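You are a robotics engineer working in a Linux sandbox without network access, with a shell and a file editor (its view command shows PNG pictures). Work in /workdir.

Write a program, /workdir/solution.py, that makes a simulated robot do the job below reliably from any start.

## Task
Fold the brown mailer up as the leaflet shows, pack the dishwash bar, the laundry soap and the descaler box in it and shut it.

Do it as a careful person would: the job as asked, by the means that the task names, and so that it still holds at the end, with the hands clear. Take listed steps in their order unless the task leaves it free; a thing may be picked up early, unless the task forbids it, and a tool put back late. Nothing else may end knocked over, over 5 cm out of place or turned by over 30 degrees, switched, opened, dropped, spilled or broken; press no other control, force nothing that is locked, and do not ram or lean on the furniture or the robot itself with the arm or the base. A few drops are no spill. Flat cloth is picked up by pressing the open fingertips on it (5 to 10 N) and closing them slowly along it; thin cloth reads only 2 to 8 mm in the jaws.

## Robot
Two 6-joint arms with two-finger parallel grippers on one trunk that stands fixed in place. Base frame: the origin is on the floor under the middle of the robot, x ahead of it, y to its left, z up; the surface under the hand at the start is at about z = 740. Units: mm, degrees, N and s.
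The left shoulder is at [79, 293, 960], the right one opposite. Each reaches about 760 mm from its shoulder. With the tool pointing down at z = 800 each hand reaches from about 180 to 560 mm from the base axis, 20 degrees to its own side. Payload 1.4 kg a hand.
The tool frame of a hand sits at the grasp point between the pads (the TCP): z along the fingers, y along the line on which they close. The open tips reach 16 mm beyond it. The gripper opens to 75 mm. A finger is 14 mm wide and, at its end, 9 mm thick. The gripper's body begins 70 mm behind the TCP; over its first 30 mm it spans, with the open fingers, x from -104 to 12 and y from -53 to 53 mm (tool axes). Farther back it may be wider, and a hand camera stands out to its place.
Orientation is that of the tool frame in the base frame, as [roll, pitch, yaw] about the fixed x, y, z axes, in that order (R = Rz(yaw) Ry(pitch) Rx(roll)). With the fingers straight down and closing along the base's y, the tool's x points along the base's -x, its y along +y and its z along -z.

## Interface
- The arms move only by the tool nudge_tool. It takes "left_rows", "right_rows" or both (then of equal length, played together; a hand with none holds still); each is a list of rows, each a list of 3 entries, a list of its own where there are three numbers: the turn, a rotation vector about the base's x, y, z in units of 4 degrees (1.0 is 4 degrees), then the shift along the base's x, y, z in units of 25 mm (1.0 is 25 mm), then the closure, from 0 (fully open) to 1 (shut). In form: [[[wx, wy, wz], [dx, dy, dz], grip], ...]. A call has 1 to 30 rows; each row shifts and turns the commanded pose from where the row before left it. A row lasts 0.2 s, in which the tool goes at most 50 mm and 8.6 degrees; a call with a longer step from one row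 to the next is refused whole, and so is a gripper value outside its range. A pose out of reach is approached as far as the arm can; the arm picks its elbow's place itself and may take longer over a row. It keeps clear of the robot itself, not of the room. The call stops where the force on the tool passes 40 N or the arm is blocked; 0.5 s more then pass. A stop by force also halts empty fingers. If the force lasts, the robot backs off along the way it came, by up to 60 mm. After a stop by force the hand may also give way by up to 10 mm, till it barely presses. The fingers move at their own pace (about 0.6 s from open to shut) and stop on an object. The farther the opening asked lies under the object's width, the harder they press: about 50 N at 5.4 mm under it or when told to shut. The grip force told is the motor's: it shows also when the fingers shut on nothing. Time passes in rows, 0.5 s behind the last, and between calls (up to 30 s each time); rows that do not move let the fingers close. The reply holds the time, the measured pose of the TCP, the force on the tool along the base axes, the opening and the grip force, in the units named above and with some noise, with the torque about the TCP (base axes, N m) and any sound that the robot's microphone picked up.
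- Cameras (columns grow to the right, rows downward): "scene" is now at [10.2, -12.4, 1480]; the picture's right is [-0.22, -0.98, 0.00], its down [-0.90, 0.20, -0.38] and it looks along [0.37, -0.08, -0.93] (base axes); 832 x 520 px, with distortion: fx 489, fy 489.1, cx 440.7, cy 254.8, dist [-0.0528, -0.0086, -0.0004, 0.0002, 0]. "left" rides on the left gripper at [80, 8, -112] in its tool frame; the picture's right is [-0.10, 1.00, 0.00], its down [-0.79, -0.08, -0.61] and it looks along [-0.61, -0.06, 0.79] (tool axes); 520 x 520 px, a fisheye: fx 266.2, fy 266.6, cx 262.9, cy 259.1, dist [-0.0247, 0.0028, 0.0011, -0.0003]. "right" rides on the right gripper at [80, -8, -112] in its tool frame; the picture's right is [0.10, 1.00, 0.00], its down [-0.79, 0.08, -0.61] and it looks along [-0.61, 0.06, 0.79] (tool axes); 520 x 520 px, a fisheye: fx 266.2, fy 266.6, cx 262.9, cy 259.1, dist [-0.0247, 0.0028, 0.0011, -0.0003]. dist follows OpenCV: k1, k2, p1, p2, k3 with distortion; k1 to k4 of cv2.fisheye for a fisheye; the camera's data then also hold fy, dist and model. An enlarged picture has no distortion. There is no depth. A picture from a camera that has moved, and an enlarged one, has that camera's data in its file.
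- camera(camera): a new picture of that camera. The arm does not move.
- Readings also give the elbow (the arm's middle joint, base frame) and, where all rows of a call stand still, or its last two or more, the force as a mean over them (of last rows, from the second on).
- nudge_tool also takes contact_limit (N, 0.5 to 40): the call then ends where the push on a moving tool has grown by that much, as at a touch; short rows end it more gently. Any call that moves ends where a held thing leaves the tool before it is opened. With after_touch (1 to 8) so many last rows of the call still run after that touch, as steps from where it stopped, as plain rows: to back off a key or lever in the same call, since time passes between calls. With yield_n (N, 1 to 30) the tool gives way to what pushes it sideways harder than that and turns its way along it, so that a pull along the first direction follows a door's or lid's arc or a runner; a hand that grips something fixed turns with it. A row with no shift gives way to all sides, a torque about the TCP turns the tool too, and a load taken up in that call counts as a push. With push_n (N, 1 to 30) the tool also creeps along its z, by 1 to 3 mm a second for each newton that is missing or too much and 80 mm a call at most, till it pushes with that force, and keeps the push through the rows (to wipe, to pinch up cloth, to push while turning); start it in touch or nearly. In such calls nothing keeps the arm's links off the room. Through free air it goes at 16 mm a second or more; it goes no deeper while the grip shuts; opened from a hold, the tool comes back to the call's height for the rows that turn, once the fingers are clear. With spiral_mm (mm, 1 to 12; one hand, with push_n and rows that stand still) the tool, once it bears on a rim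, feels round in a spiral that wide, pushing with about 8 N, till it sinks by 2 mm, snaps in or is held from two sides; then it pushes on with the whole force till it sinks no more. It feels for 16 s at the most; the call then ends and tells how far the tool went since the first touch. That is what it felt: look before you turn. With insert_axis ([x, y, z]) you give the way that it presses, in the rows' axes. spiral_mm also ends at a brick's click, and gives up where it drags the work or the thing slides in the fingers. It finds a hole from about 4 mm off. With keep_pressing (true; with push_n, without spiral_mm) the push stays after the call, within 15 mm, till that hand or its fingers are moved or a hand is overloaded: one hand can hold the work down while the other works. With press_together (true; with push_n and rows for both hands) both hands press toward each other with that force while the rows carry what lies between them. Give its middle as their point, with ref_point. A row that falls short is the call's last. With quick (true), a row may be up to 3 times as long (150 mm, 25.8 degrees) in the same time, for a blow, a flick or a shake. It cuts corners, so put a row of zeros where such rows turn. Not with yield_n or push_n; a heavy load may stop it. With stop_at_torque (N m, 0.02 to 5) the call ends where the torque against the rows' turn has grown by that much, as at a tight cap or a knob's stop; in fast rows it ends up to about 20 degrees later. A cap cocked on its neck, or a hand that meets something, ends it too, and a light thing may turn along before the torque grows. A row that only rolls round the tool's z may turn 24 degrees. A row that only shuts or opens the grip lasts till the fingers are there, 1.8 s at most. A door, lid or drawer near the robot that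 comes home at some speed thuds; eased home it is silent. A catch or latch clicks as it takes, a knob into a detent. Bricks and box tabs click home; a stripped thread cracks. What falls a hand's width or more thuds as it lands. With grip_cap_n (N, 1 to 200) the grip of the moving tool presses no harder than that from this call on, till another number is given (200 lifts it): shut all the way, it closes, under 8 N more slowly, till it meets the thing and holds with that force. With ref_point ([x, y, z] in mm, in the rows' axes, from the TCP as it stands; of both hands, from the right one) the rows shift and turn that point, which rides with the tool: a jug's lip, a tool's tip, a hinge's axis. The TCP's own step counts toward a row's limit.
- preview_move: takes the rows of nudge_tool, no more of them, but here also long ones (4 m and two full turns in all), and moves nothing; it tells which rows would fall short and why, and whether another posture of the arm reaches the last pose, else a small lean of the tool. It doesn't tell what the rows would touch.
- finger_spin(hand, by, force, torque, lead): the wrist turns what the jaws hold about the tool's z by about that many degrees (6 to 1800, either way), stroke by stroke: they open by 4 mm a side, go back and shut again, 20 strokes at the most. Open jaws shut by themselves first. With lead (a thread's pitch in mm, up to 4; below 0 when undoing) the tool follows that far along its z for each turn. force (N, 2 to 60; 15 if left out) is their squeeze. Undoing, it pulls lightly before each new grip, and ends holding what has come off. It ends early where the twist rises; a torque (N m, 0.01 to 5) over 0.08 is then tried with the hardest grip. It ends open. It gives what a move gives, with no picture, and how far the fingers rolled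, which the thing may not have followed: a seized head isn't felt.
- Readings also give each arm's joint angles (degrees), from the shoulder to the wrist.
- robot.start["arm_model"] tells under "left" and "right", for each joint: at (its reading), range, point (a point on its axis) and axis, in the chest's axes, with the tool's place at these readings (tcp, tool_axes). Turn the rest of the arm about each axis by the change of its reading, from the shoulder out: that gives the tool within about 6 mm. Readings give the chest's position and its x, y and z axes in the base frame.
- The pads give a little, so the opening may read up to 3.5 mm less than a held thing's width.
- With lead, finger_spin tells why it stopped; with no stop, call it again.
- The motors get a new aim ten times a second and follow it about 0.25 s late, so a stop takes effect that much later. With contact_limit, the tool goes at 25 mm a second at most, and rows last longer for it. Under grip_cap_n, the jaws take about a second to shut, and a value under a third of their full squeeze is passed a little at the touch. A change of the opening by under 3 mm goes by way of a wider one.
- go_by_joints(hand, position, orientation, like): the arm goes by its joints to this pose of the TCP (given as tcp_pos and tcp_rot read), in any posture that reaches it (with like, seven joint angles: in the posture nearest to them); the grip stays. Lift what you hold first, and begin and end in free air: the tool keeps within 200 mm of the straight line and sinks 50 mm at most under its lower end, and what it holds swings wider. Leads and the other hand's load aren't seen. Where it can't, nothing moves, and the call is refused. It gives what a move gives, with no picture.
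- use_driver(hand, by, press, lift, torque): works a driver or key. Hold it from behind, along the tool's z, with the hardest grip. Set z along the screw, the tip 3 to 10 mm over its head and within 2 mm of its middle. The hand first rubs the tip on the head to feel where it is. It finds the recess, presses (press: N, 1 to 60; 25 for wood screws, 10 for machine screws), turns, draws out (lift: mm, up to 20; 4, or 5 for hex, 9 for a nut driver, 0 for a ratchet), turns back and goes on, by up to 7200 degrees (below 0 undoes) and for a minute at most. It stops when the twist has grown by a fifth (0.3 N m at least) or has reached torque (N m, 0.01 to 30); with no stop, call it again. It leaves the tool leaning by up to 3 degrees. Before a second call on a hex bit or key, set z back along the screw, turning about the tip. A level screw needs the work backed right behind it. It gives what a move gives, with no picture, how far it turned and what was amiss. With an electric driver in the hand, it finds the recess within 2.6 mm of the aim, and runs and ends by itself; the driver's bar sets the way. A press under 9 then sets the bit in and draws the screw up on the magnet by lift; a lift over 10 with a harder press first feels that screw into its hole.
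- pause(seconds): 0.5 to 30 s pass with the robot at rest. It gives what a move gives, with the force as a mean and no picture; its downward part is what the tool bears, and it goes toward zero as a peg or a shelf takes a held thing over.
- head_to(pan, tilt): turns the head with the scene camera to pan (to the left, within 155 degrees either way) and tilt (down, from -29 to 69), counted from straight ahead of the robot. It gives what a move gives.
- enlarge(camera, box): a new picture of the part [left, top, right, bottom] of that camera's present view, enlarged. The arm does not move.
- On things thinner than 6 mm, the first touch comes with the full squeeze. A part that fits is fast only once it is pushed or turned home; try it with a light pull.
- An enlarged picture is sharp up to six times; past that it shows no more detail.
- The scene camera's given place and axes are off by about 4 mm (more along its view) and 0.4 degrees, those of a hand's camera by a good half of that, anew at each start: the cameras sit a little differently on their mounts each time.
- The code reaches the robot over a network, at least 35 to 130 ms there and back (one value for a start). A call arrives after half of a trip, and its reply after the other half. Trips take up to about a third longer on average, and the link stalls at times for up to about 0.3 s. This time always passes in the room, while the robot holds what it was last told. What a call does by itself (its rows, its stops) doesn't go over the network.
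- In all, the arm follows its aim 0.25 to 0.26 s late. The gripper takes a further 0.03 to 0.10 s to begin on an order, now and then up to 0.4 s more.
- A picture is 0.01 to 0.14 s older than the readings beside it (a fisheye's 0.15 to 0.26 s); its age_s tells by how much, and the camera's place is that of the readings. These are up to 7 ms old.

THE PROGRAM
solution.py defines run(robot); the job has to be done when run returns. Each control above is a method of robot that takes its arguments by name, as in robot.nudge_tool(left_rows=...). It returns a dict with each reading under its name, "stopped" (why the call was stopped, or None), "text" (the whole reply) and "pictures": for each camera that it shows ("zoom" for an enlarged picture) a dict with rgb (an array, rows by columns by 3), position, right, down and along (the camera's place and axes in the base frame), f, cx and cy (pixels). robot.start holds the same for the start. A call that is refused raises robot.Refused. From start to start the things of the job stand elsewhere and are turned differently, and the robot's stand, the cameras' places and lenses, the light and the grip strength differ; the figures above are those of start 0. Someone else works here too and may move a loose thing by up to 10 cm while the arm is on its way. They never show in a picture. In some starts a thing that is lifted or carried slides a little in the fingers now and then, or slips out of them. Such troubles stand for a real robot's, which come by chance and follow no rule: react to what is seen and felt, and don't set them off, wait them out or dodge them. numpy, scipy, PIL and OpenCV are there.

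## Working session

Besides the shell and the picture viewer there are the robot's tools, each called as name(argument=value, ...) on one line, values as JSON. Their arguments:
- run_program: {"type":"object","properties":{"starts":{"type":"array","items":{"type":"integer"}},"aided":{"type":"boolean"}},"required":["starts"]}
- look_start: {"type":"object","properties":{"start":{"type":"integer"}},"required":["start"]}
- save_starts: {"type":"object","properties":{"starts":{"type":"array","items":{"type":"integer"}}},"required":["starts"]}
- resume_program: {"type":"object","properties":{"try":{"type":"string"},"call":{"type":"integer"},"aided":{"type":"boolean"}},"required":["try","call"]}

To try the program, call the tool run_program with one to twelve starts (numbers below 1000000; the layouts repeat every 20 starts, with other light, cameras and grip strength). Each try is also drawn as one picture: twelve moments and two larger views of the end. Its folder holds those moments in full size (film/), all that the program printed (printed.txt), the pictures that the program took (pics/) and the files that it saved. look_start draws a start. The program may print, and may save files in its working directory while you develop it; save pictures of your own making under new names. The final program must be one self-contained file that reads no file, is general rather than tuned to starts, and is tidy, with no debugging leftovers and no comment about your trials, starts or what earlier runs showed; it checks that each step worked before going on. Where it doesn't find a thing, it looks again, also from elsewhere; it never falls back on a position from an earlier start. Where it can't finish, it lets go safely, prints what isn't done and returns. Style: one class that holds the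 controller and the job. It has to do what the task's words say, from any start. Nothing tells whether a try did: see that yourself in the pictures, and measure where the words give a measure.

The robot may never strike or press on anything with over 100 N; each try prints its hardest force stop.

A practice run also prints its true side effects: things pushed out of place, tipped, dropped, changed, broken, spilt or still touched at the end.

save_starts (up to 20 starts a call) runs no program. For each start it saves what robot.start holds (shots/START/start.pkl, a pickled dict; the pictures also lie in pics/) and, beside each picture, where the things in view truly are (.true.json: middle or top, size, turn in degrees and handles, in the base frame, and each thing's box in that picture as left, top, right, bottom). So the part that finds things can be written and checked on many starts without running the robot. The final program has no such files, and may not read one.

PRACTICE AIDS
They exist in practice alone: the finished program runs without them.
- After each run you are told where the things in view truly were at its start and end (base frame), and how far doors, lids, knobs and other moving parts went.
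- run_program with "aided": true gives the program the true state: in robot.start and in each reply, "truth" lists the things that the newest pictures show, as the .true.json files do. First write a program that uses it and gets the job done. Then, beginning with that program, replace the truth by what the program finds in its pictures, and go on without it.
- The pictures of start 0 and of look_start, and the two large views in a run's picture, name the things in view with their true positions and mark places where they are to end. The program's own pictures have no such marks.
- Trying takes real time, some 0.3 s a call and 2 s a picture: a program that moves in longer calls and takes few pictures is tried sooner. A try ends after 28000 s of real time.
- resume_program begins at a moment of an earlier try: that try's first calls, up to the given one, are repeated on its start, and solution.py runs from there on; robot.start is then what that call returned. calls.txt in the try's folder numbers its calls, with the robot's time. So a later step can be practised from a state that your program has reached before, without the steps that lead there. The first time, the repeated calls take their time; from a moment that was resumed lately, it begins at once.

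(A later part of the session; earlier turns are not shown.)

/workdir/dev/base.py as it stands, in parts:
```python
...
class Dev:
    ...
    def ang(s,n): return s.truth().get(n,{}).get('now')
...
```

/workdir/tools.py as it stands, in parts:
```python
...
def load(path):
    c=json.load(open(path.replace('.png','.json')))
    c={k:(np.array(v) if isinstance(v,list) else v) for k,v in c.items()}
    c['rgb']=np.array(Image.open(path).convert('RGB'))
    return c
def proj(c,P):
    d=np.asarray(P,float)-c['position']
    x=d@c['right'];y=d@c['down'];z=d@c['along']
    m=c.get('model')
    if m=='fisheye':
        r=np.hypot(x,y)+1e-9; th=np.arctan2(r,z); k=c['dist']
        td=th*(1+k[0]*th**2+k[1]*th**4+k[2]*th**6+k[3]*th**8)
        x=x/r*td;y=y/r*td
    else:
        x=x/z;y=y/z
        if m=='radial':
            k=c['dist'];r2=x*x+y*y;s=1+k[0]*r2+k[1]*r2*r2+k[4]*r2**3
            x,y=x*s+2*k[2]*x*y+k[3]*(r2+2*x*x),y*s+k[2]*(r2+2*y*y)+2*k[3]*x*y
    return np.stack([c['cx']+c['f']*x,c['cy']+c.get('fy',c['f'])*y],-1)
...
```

run_program(starts=[12,14,2,13], aided=true)

```text
start 12: the program ran to its end; ended at 117 s after 103 calls; force stops 0; side effects: none; picture: runs/016_start12/film.png
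truly, at the start (base frame, mm): brown mailer middle [376.0, -54.0, 741.0], turned -97.0 degrees; dishwash bar middle [590.0, 147.0, 752.0], turned 8.0 degrees; brown mailer inside top [380.0, -55.0, 743.0], turned -97.0 degrees; laundry soap middle [572.0, 230.0, 752.0], turned 12.0 degrees; descaler box middle [555.0, 313.0, 752.0], turned 15.0 degrees; bath cleaner card middle [296.0, 624.0, 778.0], turned -90.0 degrees; shelf divider middle [360.0, 447.0, 775.0], turned 0.0 degrees; floor wash card middle [296.0, 736.0, 778.0], turned -90.0 degrees; shelf divider middle [410.0, 447.0, 775.0], turned 0.0 degrees; brown mailer front wall middle [279.0, -42.0, 741.0], turned to 0.0 degrees (shut 90.0, open 0.0); brown mailer right front ear middle [263.0, -175.0, 741.0], turned to -0.0 degrees (shut 90.0, open 0.0); shelf divider middle [460.0, 447.0, 775.0], turned 0.0 degrees; card holder middle [295.0, 792.0, 750.0], turned -90.0 degrees; divider holder middle [460.0, 447.0, 750.0], turned -90.0 degrees; brown mailer right outer wall middle [358.0, -193.0, 741.0], turned to 0.0 degrees (shut 90.0, open 0.0); brown mailer left front ear middle [298.0, 92.0, 741.0], turned to -0.0 degrees (shut 90.0, open 0.0)
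truly, at the end (base frame, mm): brown mailer middle [376.0, -54.0, 741.0], turned -97.0 degrees; dishwash bar middle [590.0, 147.0, 752.0], turned 8.0 degrees; brown mailer inside top [380.0, -55.0, 743.0], turned -97.0 degrees; laundry soap middle [572.0, 230.0, 752.0], turned 12.0 degrees; descaler box middle [555.0, 313.0, 752.0], turned 15.0 degrees; shelf divider middle [360.0, 447.0, 775.0], turned 0.0 degrees; shelf divider middle [410.0, 447.0, 775.0], turned 0.0 degrees; bath cleaner card middle [296.0, 624.0, 778.0], turned -90.0 degrees; shelf divider middle [460.0, 447.0, 775.0], turned 0.0 degrees; divider holder middle [460.0, 447.0, 750.0], turned -90.0 degrees; shelf divider middle [510.0, 447.0, 775.0], turned 0.0 degrees; shelf divider middle [560.0, 447.0, 775.0], turned 0.0 degrees; brown mailer right inner wall middle [350.0, -262.0, 741.0], turned to 0.0 degrees (shut 90.0, open 0.0); brown mailer right wall top middle [354.0, -228.0, 741.0], turned to 0.0 degrees (shut 90.0, open 0.0); brown mailer right outer wall middle [358.0, -193.0, 741.0], turned to 0.0 degrees (shut 90.0, open 0.0); card holder middle [295.0, 792.0, 750.0], turned -90.0 degrees
truly, parts that move: brown mailer front wall turns from 90 (shut) to 0 (open) degrees: 0 at the start, 0 to 0 on the way, 0 at the end; brown mailer right front ear turns from 90 (shut) to 0 (open) degrees: -0 at the start, -0 to -0 on the way, -0 at the end; brown mailer right outer wall turns from 90 (shut) to 0 (open) degrees: 0 at the start, 0 to 0 on the way, 0 at the end; brown mailer left front ear turns from 90 (shut) to 0 (open) degrees: -0 at the start, -0 to -0 on the way, -0 at the end; brown mailer right wall top turns from 90 (shut) to 0 (open) degrees: 0 at the start, 0 to 0 on the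 way, 0 at the end; brown mailer right back ear turns from 90 (shut) to 0 (open) degrees: 0 at the start, 0 to 0 on the way, 0 at the end; brown mailer right inner wall turns from 90 (shut) to 0 (open) degrees: 0 at the start, 0 to 0 on the way, 0 at the end; brown mailer back wall turns from 90 (shut) to 0 (open) degrees: -0 at the start, -0 to -0 on the way, -0 at the end

start 14: the program ran to its end; ended at 115 s after 103 calls; force stops 0; side effects: none; picture: runs/016_start14/film.png
truly, at the start (base frame, mm): brown mailer middle [324.0, -141.0, 741.0], turned -85.0 degrees; dishwash bar middle [511.0, 231.0, 752.0], turned 101.0 degrees; brown mailer inside top [328.0, -141.0, 743.0], turned -85.0 degrees; laundry soap middle [428.0, 210.0, 752.0], turned 104.0 degrees; descaler box middle [346.0, 190.0, 752.0], turned 107.0 degrees; brown mailer left outer wall middle [312.0, -2.0, 741.0], turned to 0.0 degrees (shut 90.0, open 0.0); brown mailer back wall middle [422.0, -132.0, 741.0], turned to -0.0 degrees (shut 90.0, open 0.0); brown mailer front wall middle [227.0, -150.0, 741.0], turned to 0.0 degrees (shut 90.0, open 0.0); brown mailer left wall top middle [309.0, 33.0, 741.0], turned to 0.0 degrees (shut 90.0, open 0.0); brown mailer left back ear middle [409.0, 2.0, 741.0], turned to 0.0 degrees (shut 90.0, open 0.0); brown mailer left front ear middle [216.0, -15.0, 741.0], turned to -0.0 degrees (shut 90.0, open 0.0); bath cleaner card middle [246.0, 574.0, 778.0], turned -90.0 degrees; shelf divider middle [310.0, 397.0, 775.0], turned 0.0 degrees; brown mailer left inner wall middle [306.0, 67.0, 741.0], turned to 0.0 degrees (shut 90.0, open 0.0); shelf divider middle [360.0, 397.0, 775.0], turned 0.0 degrees; brown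 mailer right outer wall middle [336.0, -280.0, 741.0], turned to 0.0 degrees (shut 90.0, open 0.0)
truly, at the end (base frame, mm): brown mailer middle [324.0, -141.0, 741.0], turned -85.0 degrees; dishwash bar middle [511.0, 231.0, 752.0], turned 101.0 degrees; brown mailer inside top [328.0, -141.0, 743.0], turned -85.0 degrees; laundry soap middle [428.0, 210.0, 752.0], turned 104.0 degrees; descaler box middle [346.0, 190.0, 752.0], turned 107.0 degrees; shelf divider middle [310.0, 397.0, 775.0], turned 0.0 degrees; bath cleaner card middle [246.0, 574.0, 778.0], turned -90.0 degrees; shelf divider middle [360.0, 397.0, 775.0], turned 0.0 degrees; shelf divider middle [410.0, 397.0, 775.0], turned 0.0 degrees; shelf divider middle [460.0, 397.0, 775.0], turned 0.0 degrees; brown mailer right inner wall middle [342.0, -349.0, 741.0], turned to 0.0 degrees (shut 90.0, open 0.0); divider holder middle [410.0, 397.0, 750.0], turned -90.0 degrees; brown mailer right wall top middle [339.0, -315.0, 741.0], turned to 0.0 degrees (shut 90.0, open 0.0); shelf divider middle [510.0, 397.0, 775.0], turned 0.0 degrees; brown mailer right outer wall middle [336.0, -280.0, 741.0], turned to 0.0 degrees (shut 90.0, open 0.0); brown mailer right front ear middle [240.0, -284.0, 741.0], turned to -0.0 degrees (shut 90.0, open 0.0)
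truly, parts that move: brown mailer left outer wall turns from 90 (shut) to 0 (open) degrees: 0 at the start, 0 to 0 on the way, 0 at the end; brown mailer back wall turns from 90 (shut) to 0 (open) degrees: -0 at the start, -0 to -0 on the way, -0 at the end; brown mailer front wall turns from 90 (shut) to 0 (open) degrees: 0 at the start, 0 to 0 on the way, 0 at the end; brown mailer left wall top turns from 90 (shut) to 0 (open) degrees: 0 at the start, 0 to 0 on the way, 0 at the end; brown mailer left back ear turns from 90 (shut) to 0 (open) degrees: 0 at the start, 0 to 0 on the way, 0 at the end; brown mailer left front ear turns from 90 (shut) to 0 (open) degrees: -0 at the start, -0 to -0 on the way, -0 at the end; brown mailer left inner wall turns from 90 (shut) to 0 (open) degrees: 0 at the start, 0 to 0 on the way, 0 at the end; brown mailer right outer wall turns from 90 (shut) to 0 (open) degrees: 0 at the start, 0 to 0 on the way, 0 at the end

start 2: the program ran to its end; ended at 109 s after 103 calls; force stops 0; side effects: none; picture: runs/016_start2/film.png
truly, at the start (base frame, mm): brown mailer middle [325.0, -84.0, 741.0], turned -100.0 degrees; dishwash bar middle [571.0, 236.0, 752.0], turned 91.0 degrees; brown mailer inside top [329.0, -85.0, 743.0], turned -100.0 degrees; laundry soap middle [486.0, 230.0, 752.0], turned 94.0 degrees; descaler box middle [402.0, 225.0, 752.0], turned 97.0 degrees; brown mailer front wall middle [229.0, -67.0, 741.0], turned to 0.0 degrees (shut 90.0, open 0.0); brown mailer back wall middle [421.0, -102.0, 741.0], turned to -0.0 degrees (shut 90.0, open 0.0); brown mailer left inner wall middle [361.0, 122.0, 741.0], turned to 0.0 degrees (shut 90.0, open 0.0); shelf divider middle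 [360.0, 397.0, 775.0], turned 0.0 degrees; brown mailer right outer wall middle [300.0, -222.0, 741.0], turned to 0.0 degrees (shut 90.0, open 0.0); brown mailer left outer wall middle [349.0, 53.0, 741.0], turned to 0.0 degrees (shut 90.0, open 0.0); brown mailer left wall top middle [355.0, 88.0, 741.0], turned to 0.0 degrees (shut 90.0, open 0.0); shelf divider middle [410.0, 397.0, 775.0], turned 0.0 degrees; picking tray middle [486.0, 230.0, 745.0], turned 94.0 degrees; brown mailer right front ear middle [206.0, -200.0, 741.0], turned to -0.0 degrees (shut 90.0, open 0.0); brown mailer right back ear middle [397.0, -234.0, 741.0], turned to 0.0 degrees (shut 90.0, open 0.0)
truly, at the end (base frame, mm): brown mailer middle [325.0, -84.0, 741.0], turned -100.0 degrees; dishwash bar middle [571.0, 236.0, 752.0], turned 91.0 degrees; brown mailer inside top [329.0, -85.0, 743.0], turned -100.0 degrees; laundry soap middle [486.0, 230.0, 752.0], turned 94.0 degrees; descaler box middle [402.0, 225.0, 752.0], turned 97.0 degrees; bath cleaner card middle [296.0, 574.0, 778.0], turned -90.0 degrees; shelf divider middle [360.0, 397.0, 775.0], turned 0.0 degrees; shelf divider middle [410.0, 397.0, 775.0], turned 0.0 degrees; shelf divider middle [460.0, 397.0, 775.0], turned 0.0 degrees; floor wash card middle [296.0, 686.0, 778.0], turned -90.0 degrees; divider holder middle [460.0, 397.0, 750.0], turned -90.0 degrees; brown mailer right inner wall middle [288.0, -290.0, 741.0], turned to 0.0 degrees (shut 90.0, open 0.0); shelf divider middle [510.0, 397.0, 775.0], turned 0.0 degrees; brown mailer right wall top middle [294.0, -257.0, 741.0], turned to 0.0 degrees (shut 90.0, open 0.0); card holder middle [295.0, 742.0, 750.0], turned -90.0 degrees; shelf divider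 middle [560.0, 397.0, 775.0], turned 0.0 degrees
truly, parts that move: brown mailer front wall turns from 90 (shut) to 0 (open) degrees: 0 at the start, 0 to 0 on the way, 0 at the end; brown mailer back wall turns from 90 (shut) to 0 (open) degrees: -0 at the start, -0 to -0 on the way, -0 at the end; brown mailer left inner wall turns from 90 (shut) to 0 (open) degrees: 0 at the start, 0 to 0 on the way, 0 at the end; brown mailer right outer wall turns from 90 (shut) to 0 (open) degrees: 0 at the start, 0 to 0 on the way, 0 at the end; brown mailer left outer wall turns from 90 (shut) to 0 (open) degrees: 0 at the start, 0 to 0 on the way, 0 at the end; brown mailer left wall top turns from 90 (shut) to 0 (open) degrees: 0 at the start, 0 to 0 on the way, 0 at the end; brown mailer right front ear turns from 90 (shut) to 0 (open) degrees: -0 at the start, -0 to -0 on the way, -0 at the end; brown mailer right back ear turns from 90 (shut) to 0 (open) degrees: 0 at the start, 0 to 0 on the way, 0 at the end

start 13: the program ran to its end; ended at 108 s after 103 calls; force stops 0; side effects: none; picture: runs/016_start13/film.png
truly, at the start (base frame, mm): brown mailer middle [332.0, -106.0, 741.0], turned -83.0 degrees; dishwash bar middle [513.0, 208.0, 752.0], turned 72.0 degrees; brown mailer inside top [336.0, -106.0, 743.0], turned -83.0 degrees; laundry soap middle [431.0, 230.0, 752.0], turned 75.0 degrees; descaler box middle [349.0, 252.0, 752.0], turned 78.0 degrees; picking tray middle [431.0, 230.0, 745.0], turned 75.0 degrees; brown mailer left front ear middle [220.0, 16.0, 741.0], turned to -0.0 degrees (shut 90.0, open 0.0); brown mailer front wall middle [235.0, -118.0, 741.0], turned to 0.0 degrees (shut 90.0, open 0.0);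 brown mailer left outer wall middle [315.0, 33.0, 741.0], turned to 0.0 degrees (shut 90.0, open 0.0); shelf divider middle [360.0, 397.0, 775.0], turned 0.0 degrees; shelf divider middle [410.0, 397.0, 775.0], turned 0.0 degrees; shelf divider middle [310.0, 397.0, 775.0], turned 0.0 degrees; brown mailer left wall top middle [311.0, 67.0, 741.0], turned to 0.0 degrees (shut 90.0, open 0.0); shelf divider middle [460.0, 397.0, 775.0], turned 0.0 degrees; divider holder middle [410.0, 397.0, 750.0], turned -90.0 degrees; brown mailer left inner wall middle [307.0, 101.0, 741.0], turned to 0.0 degrees (shut 90.0, open 0.0)
truly, at the end (base frame, mm): brown mailer middle [332.0, -106.0, 741.0], turned -83.0 degrees; dishwash bar middle [513.0, 208.0, 752.0], turned 72.0 degrees; brown mailer inside top [336.0, -106.0, 743.0], turned -83.0 degrees; laundry soap middle [431.0, 230.0, 752.0], turned 75.0 degrees; descaler box middle [349.0, 252.0, 752.0], turned 78.0 degrees; shelf divider middle [310.0, 397.0, 775.0], turned 0.0 degrees; shelf divider middle [360.0, 397.0, 775.0], turned 0.0 degrees; bath cleaner card middle [246.0, 574.0, 778.0], turned -90.0 degrees; shelf divider middle [410.0, 397.0, 775.0], turned 0.0 degrees; shelf divider middle [460.0, 397.0, 775.0], turned 0.0 degrees; divider holder middle [410.0, 397.0, 750.0], turned -90.0 degrees; shelf divider middle [510.0, 397.0, 775.0], turned 0.0 degrees; brown mailer right inner wall middle [357.0, -314.0, 741.0], turned to 0.0 degrees (shut 90.0, open 0.0); brown mailer right wall top middle [353.0, -280.0, 741.0], turned to 0.0 degrees (shut 90.0, open 0.0); brown mailer right front ear middle [252.0, -252.0, 741.0], turned to -0.0 degrees (shut 90.0, open 0.0); brown mailer right outer wall middle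 [349.0, -245.0, 741.0], turned to 0.0 degrees (shut 90.0, open 0.0)
truly, parts that move: brown mailer left front ear turns from 90 (shut) to 0 (open) degrees: -0 at the start, -0 to -0 on the way, -0 at the end; brown mailer front wall turns from 90 (shut) to 0 (open) degrees: 0 at the start, 0 to 0 on the way, 0 at the end; brown mailer left outer wall turns from 90 (shut) to 0 (open) degrees: 0 at the start, 0 to 0 on the way, 0 at the end; brown mailer left wall top turns from 90 (shut) to 0 (open) degrees: 0 at the start, 0 to 0 on the way, 0 at the end; brown mailer left inner wall turns from 90 (shut) to 0 (open) degrees: 0 at the start, 0 to 0 on the way, 0 at the end; brown mailer left back ear turns from 90 (shut) to 0 (open) degrees: 0 at the start, 0 to 0 on the way, 0 at the end; brown mailer back wall turns from 90 (shut) to 0 (open) degrees: -0 at the start, -0 to -0 on the way, -0 at the end; brown mailer right back ear turns from 90 (shut) to 0 (open) degrees: 0 at the start, 0 to 0 on the way, 0 at the end
```

```bash
cd /workdir && python3 - <<'E'
from tools import *
import glob
fs=[]
for s in (12,14,2,13):
    F=sorted(glob.glob(f'runs/016_start{s}/pics/*_right.png')+glob.glob(f'runs/016_start{s}/pics/*_left.png'))
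    fs+=[F[6],F[30]]
rows=[];r2=[]
for f in fs:
    im=np.array(Image.open(f).convert('RGB')); a=cv2.GaussianBlur(im.astype(np.float32),(0,0),.8)+4
    ch=np.log(a[...,0]/a[...,2])
    rows.append(cv2.resize(im,(350,350),interpolation=cv2.INTER_AREA)); r2.append(cv2.resize(np.repeat(np.clip(ch*300+30,0,255)[...,None],3,2).astype(np.uint8),(350,350),interpolation=cv2.INTER_AREA))
Image.fromarray(np.vstack([np.hstack(rows[:4]),np.hstack(r2[:4]),np.hstack(rows[4:]),np.hstack(r2[4:])])).save('tmp/a.png')
E
```

```text
(no output)
```

View /workdir/tmp/a.png

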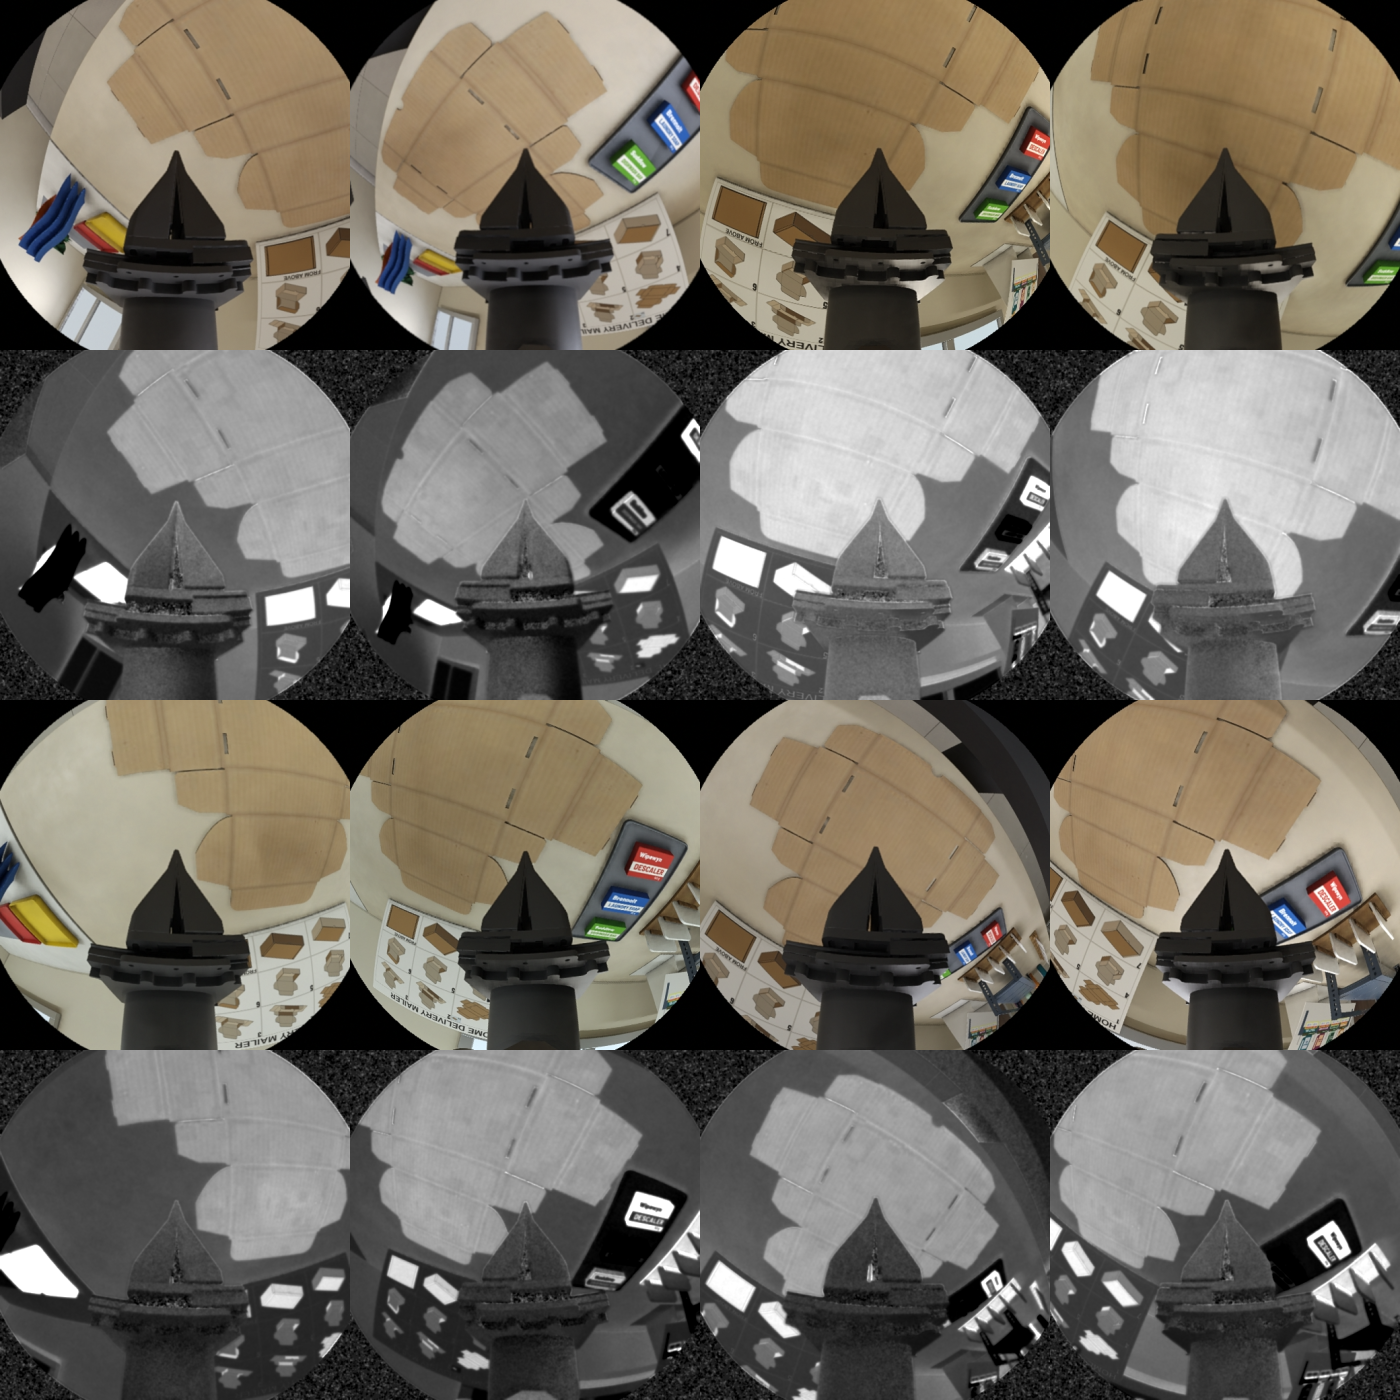

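```bash
cd /workdir && cat > vis.py <<'E'
import numpy as np, cv2
from scipy.spatial.transform import Rotation as Rot
from scipy.ndimage import map_coordinates
from tools import proj, ray, onz, load
def panels():
    P={'floor':(None,None,None,[(-108.2,-66.5),(108.2,-66.5),(108.2,66.5),(-108.2,66.5)])}
    P['front']=('floor',(0,-66.5),(0,-1),[(-105,-66.5),(-105,-128.8),(-11,-128.8),(-7.8,-121),(0,-117.8),(7.8,-121),(11,-128.8),(105,-128.8),(105,-66.5)])
    P['back']=('floor',(0,66.5),(0,1),[(-105,66.5),(105,66.5),(105,129.5),(-105,129.5)])
    P['lid']=('back',(0,129.5),(0,1),[(-97,129.5),(97,129.5),(97,258.5),(-97,258.5)])
    arc=[(70+22*np.cos(a),292.5+22*np.sin(a)) for a in np.linspace(0,np.pi/2,5)]
    P['tuck']=('lid',(0,258.5),(0,1),[(92,258.5)]+arc+[(-x,y) for x,y in arc[::-1]]+[(-92,258.5)])
    ear=[(105,69.5),(163,69.5),(167,73),(167,110.5),(142,123.5),(105,127)]
    wing=[(97,250),(150,232),(150,185),(141,169),(132,156),(123,145),(115,138),(107,133.5),(97,131)]
    for side,s in (('right',1),('left',-1)):
        m=lambda L,t=1:[(s*x,t*y) for x,y in L]
        P[side+' back ear']=('back',(s*105,0),(s,0),m(ear))
        P[side+' front ear']=('front',(s*105,0),(s,0),m(ear,-1))
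        P[side+' wing']=('lid',(s*97,0),(s,0),m(wing))
        P[side+' outer']=('floor',(s*108.2,0),(s,0),m([(108.2,-67.5),(171.3,-67.5),(171.3,67.5),(108.2,67.5)]))
        P[side+' top']=(side+' outer',(s*171.3,0),(s,0),m([(171.3,-63.5),(177.8,-63.5),(177.8,63.5),(171.3,63.5)]))
        P[side+' inner']=(side+' top',(s*177.8,0),(s,0),m([(177.8,-63.5),(238.5,-60.5),(238.5,-48),(241.5,-47),(241.5,-22),(238.5,-21),(238.5,21),(241.5,22),(241.5,47),(238.5,48),(238.5,60.5),(177.8,63.5)]))
    return P
PANELS=panels()
def rim(poly,step=5):
    p=np.array(poly,float); q=np.roll(p,-1,0); sg=np.sign((p[:,0]*q[:,1]-p[:,1]*q[:,0]).sum()); X=[];T=[];V=[]
    for a,b in zip(p,q):
        L=np.linalg.norm(b-a); n=max(1,int(round(L/step))); t=(b-a)/L
        V+=[a+(b-a)*k/n for k in range(n)]
        if L>7: X+=[a+(b-a)*(k+.5)/n for k in range(n)]; T+=[t*sg]*n
    z=lambda A:np.c_[np.array(A),np.zeros(len(A))]
    return z(V),z(X),z(T)
RIMS={n:rim(p[3]) for n,p in PANELS.items()}
def frames(ang):
    F={}
    for n,(par,h,u,_) in PANELS.items():
        if par is None: F[n]=(np.eye(3),np.array([0,0,1.5])); continue
        r=Rot.from_rotvec(np.array([u[1],-u[0],0.])*np.radians(ang.get(n,0))).as_matrix(); h=np.array([*h,0.]); R,t=F[par]
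        F[n]=(R@r,t+R@(h-r@h))
    return F
def chroma(c):
    if 'chroma' not in c:
        a=cv2.GaussianBlur(c['rgb'].astype(np.float32),(0,0),.7)
        c['chroma']=np.log((a[...,0]+4)/(a[...,2]+4)); c['lum']=a.mean(2); c['rg']=np.log((a[...,0]+4)/(a[...,1]+4))
    return c['chroma']
def samples(c,R,t,ang,use=None):
    """silhouette points of the model (mailer frame) with their picture normals"""
    F=frames(ang); mask=np.zeros(c['rgb'].shape[:2],np.uint8); X=[];T=[];N=[];K=[]
    for n,(V,x,tg) in RIMS.items():
        r,o=F[n]; W=(V@r.T+o)@R.T+t
        if ((W-c['position'])@c['along']).min()>0 or c.get('model')=='fisheye':
            cv2.fillPoly(mask,[np.round(np.clip(proj(c,W),-3000,3000)*8).astype(np.int32)],1,shift=3)
        if use is None or n in use: X.append(x@r.T+o);T.append(tg@r.T);N.append(np.tile(r[:,2],(len(x),1)));K+=[n]*len(x)
    X,T,N=map(np.vstack,(X,T,N)); O=np.cross(T,N); w=lambda A:proj(c,A@R.T+t)
    u=w(X); d=w(X+T)-u; ln=np.linalg.norm(d,axis=1); n=np.c_[d[:,1],-d[:,0]]/ln[:,None]
    n*=np.sign(((w(X+O)-u)*n).sum(1))[:,None]
    X=X+N*1.5*np.sign(((w(X+N)-u)*n).sum(1))[:,None]; u=w(X)
    H,Wd=mask.shape; ok=(u[:,0]>8)&(u[:,0]<Wd-9)&(u[:,1]>8)&(u[:,1]<H-9)
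    for k in (3,6):
        v=np.round(u+n*k).astype(int); ok&=mask[v[:,1].clip(0,H-1),v[:,0].clip(0,Wd-1)]==0
    return X[ok],u[ok],n[ok],np.array(K)[ok],mask
def edges(c,u,n,reach):
    ch=chroma(c); s=np.arange(-reach-4,reach+4.1,.5); p=u[:,None]+n[:,None]*s[None,:,None]
    g=lambda im:map_coordinates(im,[p[...,1],p[...,0]],order=1,mode='nearest')
    v=g(ch); L=g(c['lum']); k=8
    cs=np.c_[np.zeros(len(v)),np.cumsum(v,1)]; i=np.arange(k,len(s)-k)
    inn=(cs[:,i]-cs[:,i-k+2])/(k-2); out=(cs[:,i+k-1]-cs[:,i+1])/(k-2); step=inn-out
    lo=np.minimum(L[:,i-6],L[:,i+6]); hi=np.maximum(L[:,i-6],L[:,i+6])
    step=np.where((lo>.45*hi)&(lo>25)&(step<.75),step,0)
    j=(np.minimum(step,.5)*(1-.3*np.abs(s[i])/reach)).argmax(1); a=np.arange(len(v)); best=step[a,j]; j=i[j]
    w=np.arange(-4,5); vi=v[a[:,None],j[:,None]-np.arange(5,8)].mean(1); vo=v[a[:,None],j[:,None]+np.arange(5,8)].mean(1)
    fr=np.clip((v[a[:,None],j[:,None]+w]-vo[:,None])/np.maximum(vi-vo,.05)[:,None],0,1)
    return s[j]+(fr.sum(1)-4.5)*.5,best>.13
def fit(c,R,t,ang={},use=None,reach=(24,16,10,6,4,3),prior=(.06,.06,.06,15,15,15),pivot=None):
    """pose of the mailer in the frame that the camera's data are given in"""
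    R0,t0=R,t; x=np.zeros(6); pv=c['position'] if pivot is None else pivot; W=np.diag(1/np.array(prior,float)**2)
    def pose(x):
        r=Rot.from_rotvec(x[:3]).as_matrix(); return r@R0,r@(t0-pv)+pv+x[3:]
    for rc in reach:
        X,u,n,K,_=samples(c,*pose(x),ang,use)
        if len(X)<10: return R,t,dict(n=0,of=len(X),rms=9)
        d,ok=edges(c,u,n,rc); tot=len(X); X,n,K,tg=X[ok],n[ok],K[ok],(u+n*d[:,None])[ok]
        if len(X)<10: return R,t,dict(n=0,of=tot,rms=9)
        def res(x): r,o=pose(x); return ((proj(c,X@r.T+o)-tg)*n).sum(1)
        for it in range(5):
            e=res(x); Jm=np.stack([(res(x+np.eye(6)[k]*h)-e)/h for k,h in enumerate([1e-4]*3+[.02]*3)],1)
            sc=max(.7,rc*.6**(it+1)); w=1/(1+(e/sc)**2)**2*.25
            H=Jm.T@(Jm*w[:,None])+W; x=x-np.linalg.solve(H,Jm.T@(w*e)+W@x)
    e=res(x); good=np.abs(e)<1.5
    return *pose(x),dict(n=int(good.sum()),of=tot,rms=float(np.sqrt((e[good]**2).mean())) if good.any() else 9,e=e,X=X,K=K,tg=tg,cov=np.linalg.inv(H),nrm=n)
def draw(c,R,t,ang={},info=None,k=2):
    im=cv2.resize(c['rgb'],None,fx=k,fy=k,interpolation=cv2.INTER_CUBIC); F=frames(ang)
    for n,(V,x,tg) in RIMS.items():
        r,o=F[n]; u=(proj(c,(V@r.T+o)@R.T+t)+.5)*k-.5
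        cv2.polylines(im,[np.round(np.clip(u,-4000,4000)*8).astype(np.int32)],True,(0,255,255),1,cv2.LINE_AA,3)
    if info and 'tg' in info:
        for p,e in zip(info['tg'],info['e']): cv2.circle(im,tuple(np.round((p+.5)*k-.5).astype(int).tolist()),1,(0,0,255) if abs(e)<1.5 else (255,0,0),-1)
    return im
E
cat > cal.py <<'E'
from vis import *
import glob,pickle,time
from PIL import Image
np.set_printoptions(precision=1,suppress=True,linewidth=200)
D={};ims=[]
for s in (12,14,2,13):
    run=f'runs/016_start{s}'; L=pickle.load(open(run+'/log.pkl','rb'))
    M=[t for t in L[0][1]['truth'] if t['name']=='brown mailer'][0]
    R0=Rot.from_euler('z',M['yaw'],degrees=True).as_matrix(); t0=np.r_[M['centre'][:2],740.]
    for h in ('right','left'):
        F=sorted(glob.glob(f'{run}/pics/*_{h}.png'))[1:]; E=[l for l in L if l[0]=='cam' and h in l[3]]
        assert len(F)==len(E); out=[]
        for f,l in zip(F,E):
            c=load(f); r=l[1]; p=np.array(r[h+'_tcp_pos']); Rt=Rot.from_euler('xyz',r[h+'_tcp_rot'],degrees=True).as_matrix(); tip=p+16*Rt[:,2]
            T=time.time(); R,t,i=fit(c,R0,t0,pivot=tip,reach=(36,28,20,14,10,6,4,3)); T=time.time()-T
            dR=R0@R.T; true=dR@(tip-t)+t0
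            out.append(dict(q=np.array(r[h+'_joint angles']),p=p,R=Rt,dR=dR,tip=true,i=i,R0=R0,t0=t0,f=f))
            if s==12: print(h,i['n'],i['of'],round(i['rms'],2),'tip',tip,'err',true-tip,'rot',np.degrees(Rot.from_matrix(dR).as_rotvec()),'tool',np.degrees(Rt.T@Rot.from_matrix(dR).as_rotvec()),round(T,2))
            if s==12 and len(out) in (5,): ims.append(draw(c,R,t,{},i))
        D[s,h]=out
pickle.dump(D,open('tmp/cal.pkl','wb')); Image.fromarray(np.hstack(ims)[:700]).save('tmp/a.png')
E
python3 cal.py
```

```text
Traceback (most recent call last):
  File "/workdir/cal.py", line 14, in <module>
    c=load(f); r=l[1]; p=np.array(r[h+'_tcp_pos']); Rt=Rot.from_euler('xyz',r[h+'_tcp_rot'],degrees=True).as_matrix(); tip=p+16*Rt[:,2]
                                  ~^^^^^^^^^^^^^^
KeyError: 'right_tcp_pos'
```

View /workdir/tmp/a.png

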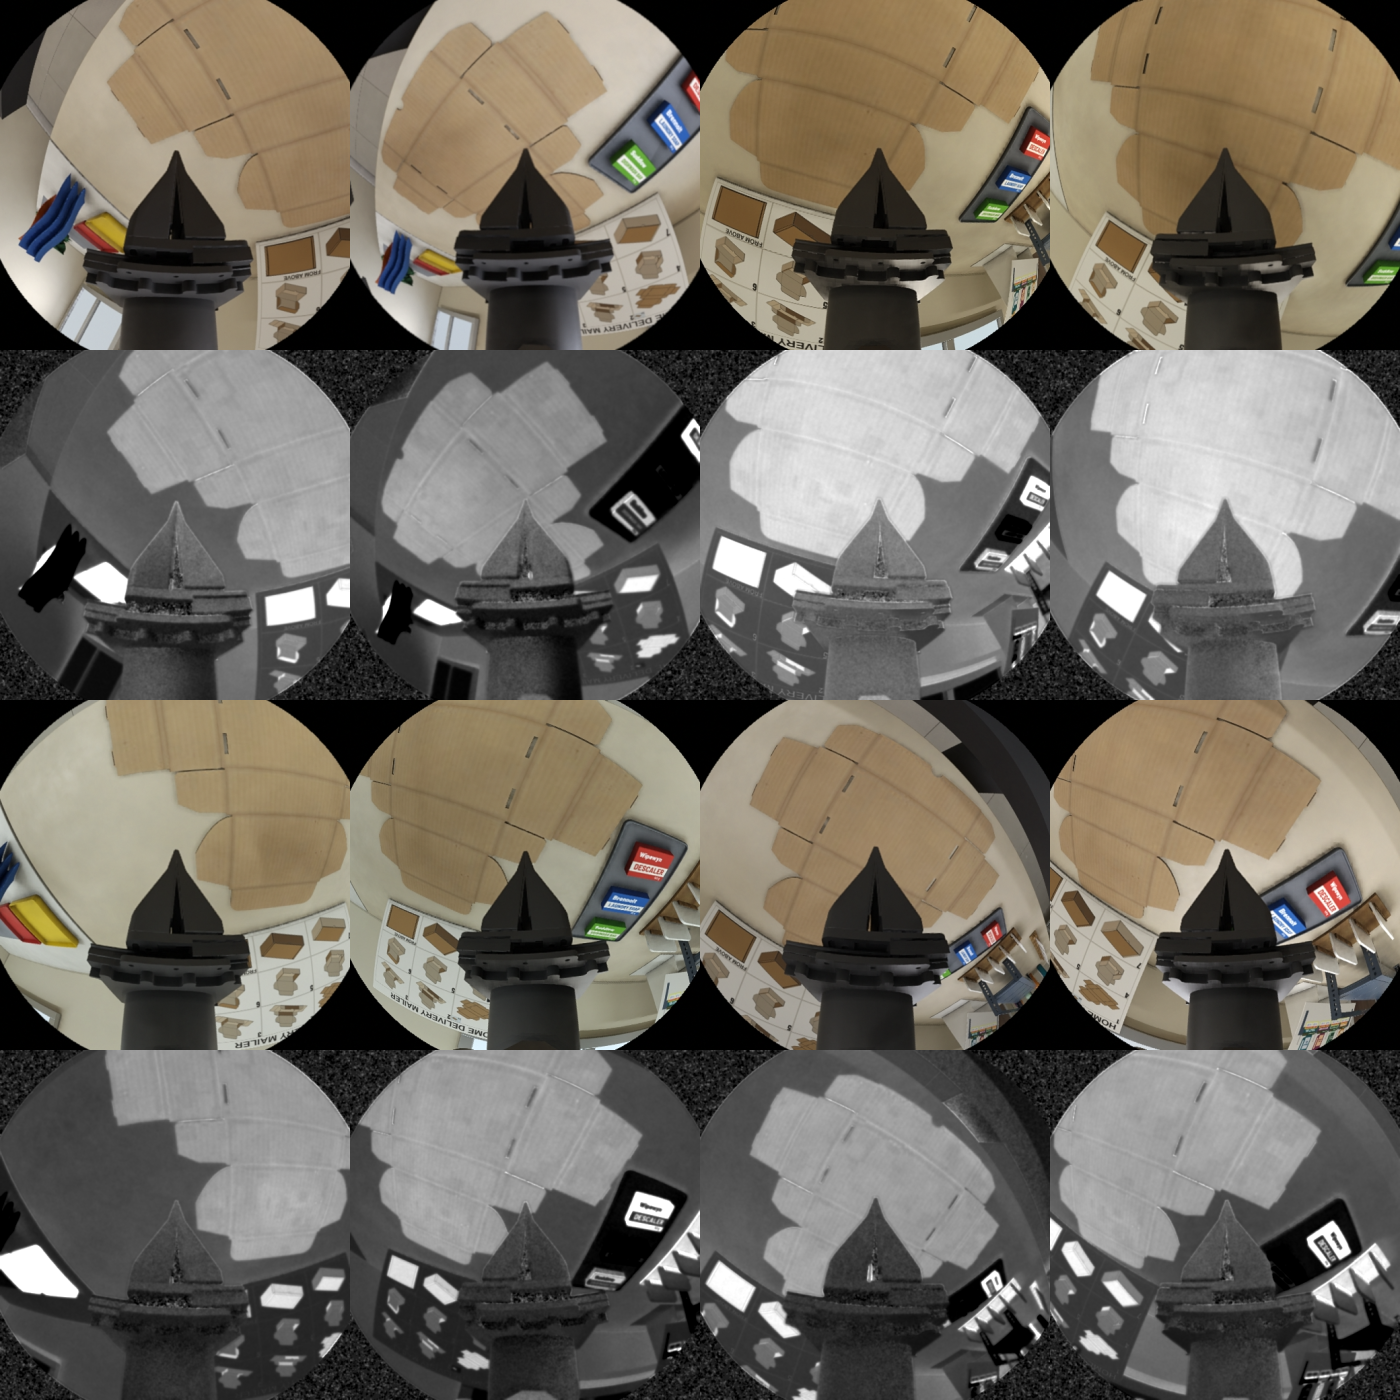

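```bash
cd /workdir && python3 - <<'E'
s=open('cal.py').read()
s=s.replace("E=[l for l in L if l[0]=='cam' and h in l[3]]","E=[L[k-1] for k,l in enumerate(L) if l[0]=='cam' and h in l[3]]\n        S=pickle.load(open(f'shots/{s}/start.pkl','rb')); c0=S['pictures'][h]; R00=Rot.from_euler('xyz',S[h+'_tcp_rot'],degrees=True).as_matrix(); ax=lambda c:Rot.from_matrix(np.array([c['right'],c['down'],c['along']]).T).as_matrix(); mR=R00.T@ax(c0); mp=R00.T@(np.array(c0['position'])-S[h+'_tcp_pos']); print(s,h,mp)")
s=s.replace("p=np.array(r[h+'_tcp_pos']); Rt=Rot.from_euler('xyz',r[h+'_tcp_rot'],degrees=True).as_matrix();","Rt=ax(c)@mR.T; p=c['position']-Rt@mp;")
open('cal.py','w').write(s)
E
python3 cal.py
```

```text
12 right [  79.5   -6.8 -111.7]
right 299 354 0.23 tip [262.1 -75.4 990.1] err [ 4.9  1.4 -6.1] rot [-0.8 -1.9  1.8] tool [ 0.8 -1.9 -1.8] 0.17
right 283 353 0.22 tip [262.  -75.3 990.2] err [ 5.   0.8 -6.3] rot [-0.7 -1.9  1.8] tool [ 0.8 -1.9 -1.8] 0.11
right 244 295 0.22 tip [ 407.2 -177.1  839.7] err [ 1.6 -0.5 -6.8] rot [-1.5 -1.6  2.2] tool [ 0.6 -1.6 -2.6] 0.18
right 159 162 0.18 tip [350.3  61.5 866.9] err [ 0.5  4.8 -5.9] rot [-0.7 -1.9  1.2] tool [ 1.3  0.  -2. ] 0.15
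right 159 160 0.23 tip [ 408.1 -200.6  843.4] err [ 3.8 -2.6 -6.6] rot [-0.8 -1.4  2.6] tool [-0.7 -2.3 -1.9] 0.18
right 148 163 0.24 tip [ 529.8 -191.2  848.2] err [ 3.3  2.  -2. ] rot [-1.8 -0.6  1.1] tool [ 1.  -1.2 -1.6] 0.12
right 233 305 0.22 tip [ 353.3 -121.4  825. ] err [ 6.9 -4.3 -5.7] rot [-2.  -1.6  2.2] tool [ 0.1 -2.3 -2.5] 0.11
right 185 198 0.27 tip [ 461.9 -197.   863.4] err [ 4.6  2.9 -2.5] rot [-1.3 -1.1  1.6] tool [ 0.8 -1.3 -1.8] 0.1
right 155 171 0.28 tip [ 354.7 -233.3  813.1] err [ 7.3 -1.2 -6. ] rot [-1.4 -1.6  2.6] tool [ 0.2 -2.4 -2.4] 0.1
right 284 361 0.31 tip [ 339.3 -123.   822.5] err [ 5.8  0.3 -5.5] rot [-1.2 -1.6  0.8] tool [ 1.2 -1.1 -1.4] 0.2
right 164 271 0.27 tip [385.   86.2 815.2] err [  3.2   0.8 -10. ] rot [-1.1 -2.1  1.7] tool [ 1.  -1.9 -1.9] 0.19
right 171 242 0.33 tip [ 436.  -131.7  795.6] err [ 4.2  4.7 -5.1] rot [-1.  -0.9  1.1] tool [ 1.1 -0.7 -1.1] 0.11
right 236 367 0.31 tip [ 399.2 -226.6  815.7] err [ 3.   5.7 -5.7] rot [-1.1 -1.5  1.1] tool [ 1.8  0.5 -1.1] 0.12
right 176 210 0.2 tip [449.6 -20.4 791.3] err [ 3.6  1.5 -2.7] rot [-1.9 -1.4  1.5] tool [ 1.2 -1.  -2.3] 0.1
right 236 347 0.22 tip [ 419.6 -149.2  807.4] err [ 1.7  6.2 -4.5] rot [-0.9 -1.6  1.4] tool [ 1.7  0.4 -1.4] 0.22
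right 268 363 0.27 tip [ 362.7 -234.7  863.9] err [ 4.2  3.2 -8.6] rot [-0.9 -1.8  2.3] tool [ 1.8 -0.  -2.4] 0.2
right 145 242 0.27 tip [388.8  78.9 840.3] err [  1.8   1.9 -10.7] rot [-0.8 -2.5  1.9] tool [ 1.3 -1.7 -2.4] 0.13
right 170 188 0.23 tip [ 486.9 -199.2  843.7] err [ 4.4  2.8 -2.7] rot [-1.5 -0.8  1.2] tool [ 0.7 -1.  -1.7] 0.11
right 250 343 0.27 tip [ 317.5 -165.3  797.6] err [ 4.1  2.7 -2.4] rot [-1.1 -1.5  0.9] tool [ 1.4  0.5 -1.4] 0.12
right 147 155 0.26 tip [ 457.5 -220.3  801.2] err [ 3.5 -0.7 -3.3] rot [-1.5 -1.1  2.9] tool [-0.  -2.1 -2.7] 0.11
right 234 269 0.29 tip [ 413.  -229.2  864. ] err [ 4.6 -1.8 -8.7] rot [-1.8 -1.4  1.7] tool [ 0.6 -2.1 -1.9] 0.1
right 196 258 0.24 tip [375.7 -99.6 824.9] err [ 0.6  3.7 -5.6] rot [-1.1 -1.7  1.2] tool [ 1.4  1.1 -1.5] 0.1
12 left [  79.3    7.9 -112.7]
left 300 355 0.23 tip [328.2 149.5 933.9] err [-1.1 -4.4  2.2] rot [-2.5 -1.3  0.2] tool [ 2.5 -1.3 -0.2] 0.11
left 289 356 0.26 tip [329.2 150.4 933.2] err [-1.3 -4.4  1.8] rot [-2.4 -1.4  0.2] tool [ 2.4 -1.4 -0.2] 0.21
left 289 357 0.25 tip [351.5 133.2 807.9] err [-1.4 -3.9  6.2] rot [-2.5 -2.   0.6] tool [-1.7 -2.7  0.6] 0.11
left 257 329 0.24 tip [343.7  55.2 847. ] err [-3.9 -7.2 -0.4] rot [-3.5 -0.5  0.1] tool [-0.9 -3.4 -0.1] 0.11
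left 218 336 0.26 tip [396.5  93.1 834.4] err [-1.3 -6.4 -2.6] rot [-2.9 -1.   0.2] tool [ 2.1 -2.2 -0.3] 0.18
left 226 315 0.23 tip [460.   91.3 822.9] err [-0.5  1.   2.3] rot [-1.7 -1.6 -0.1] tool [ 1.3 -1.9  0.4] 0.15
left 292 359 0.27 tip [425.2  87.1 838.2] err [-1.  -3.5 -1. ] rot [-2.5 -1.1  0.3] tool [ 1.1 -2.5 -0.2] 0.14
left 183 283 0.22 tip [457.8  86.1 825. ] err [-1.7 -2.2  1.9] rot [-2.1 -1.4 -0.4] tool [ 1.7 -1.9  0.4] 0.21
left 204 242 0.21 tip [491.1   8.  825.2] err [-2.8  1.6  2.1] rot [-2.1 -1.  -0.6] tool [2.4 0.5 0.1] 0.1
left 291 327 0.22 tip [420.4  37.6 875.5] err [-1.8 -3.2  2.6] rot [-2.5 -1.3  0.2] tool [-0.8 -2.7  0.1] 0.11
left 302 358 0.24 tip [392.6 121.1 877.4] err [0.3 0.3 4.9] rot [-1.8 -2.3 -0.4] tool [ 1.9 -2.   1.2] 0.11
left 265 363 0.28 tip [434.6  71.7 837.2] err [-4.  -4.6 -1.1] rot [-3.2 -0.7  0.6] tool [-0.  -3.2 -0.9] 0.11
left 185 196 0.19 tip [533.3   4.  847.3] err [-5.6 -0.8  3.5] rot [-1.6 -0.9 -1.1] tool [ 1.5 -1.5  0.6] 0.11
left 204 308 0.26 tip [439.8 112.9 801.3] err [ 0.  -1.5  4.6] rot [-2.1 -1.7 -0.2] tool [ 1.3 -2.3  0.2] 0.14
left 180 218 0.21 tip [462.  -50.5 828.9] err [-5.   0.4  4.1] rot [-1.8 -0.5 -1.1] tool [2.1 0.6 0.3] 0.09
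left 218 359 0.22 tip [383.3 140.9 817.9] err [ 1.1 -3.6  0.5] rot [-2.5 -1.9  0.8] tool [ 1.3 -2.9 -0.2] 0.11
left 219 249 0.23 tip [480.   80.1 860.1] err [-3.4  4.2  4.2] rot [-1.9 -1.7 -0.5] tool [ 2.5 -0.4  0.5] 0.12
left 192 306 0.26 tip [420.2 120.1 813.8] err [ 0.6 -0.3  4.6] rot [-2.3 -1.9  0.5] tool [ 2.4 -1.8 -0.3] 0.1
left 197 227 0.24 tip [505.9  22.1 821.1] err [-2.3  2.2  4.1] rot [-2.1 -1.3 -0.1] tool [ 1.6 -1.9 -0.1] 0.1
left 221 339 0.32 tip [354.3 104.4 796.1] err [-2.9 -6.6 -0.4] rot [-2.9 -0.8  1.2] tool [-0.9 -2.9 -1. ] 0.12
left 285 355 0.25 tip [357.8  13.7 836. ] err [-2.5 -3.   1.7] rot [-2.1 -0.6 -0.5] tool [ 1.7 -1.4  0. ] 0.14
left 169 177 0.23 tip [551.5  11.8 825.2] err [-5.6 -1.2  3.6] rot [-2.1 -1.2 -0.5] tool [ 1.2 -2.1 -0.4] 0.09
14 right [  79.7   -9.2 -112.1]
14 left [  79.8    7.4 -112.6]
2 right [  79.9   -6.5 -112.2]
2 left [  79.5    8.5 -112.8]
13 right [  78.    -8.6 -112.2]
13 left [  79.     7.5 -113.1]
```

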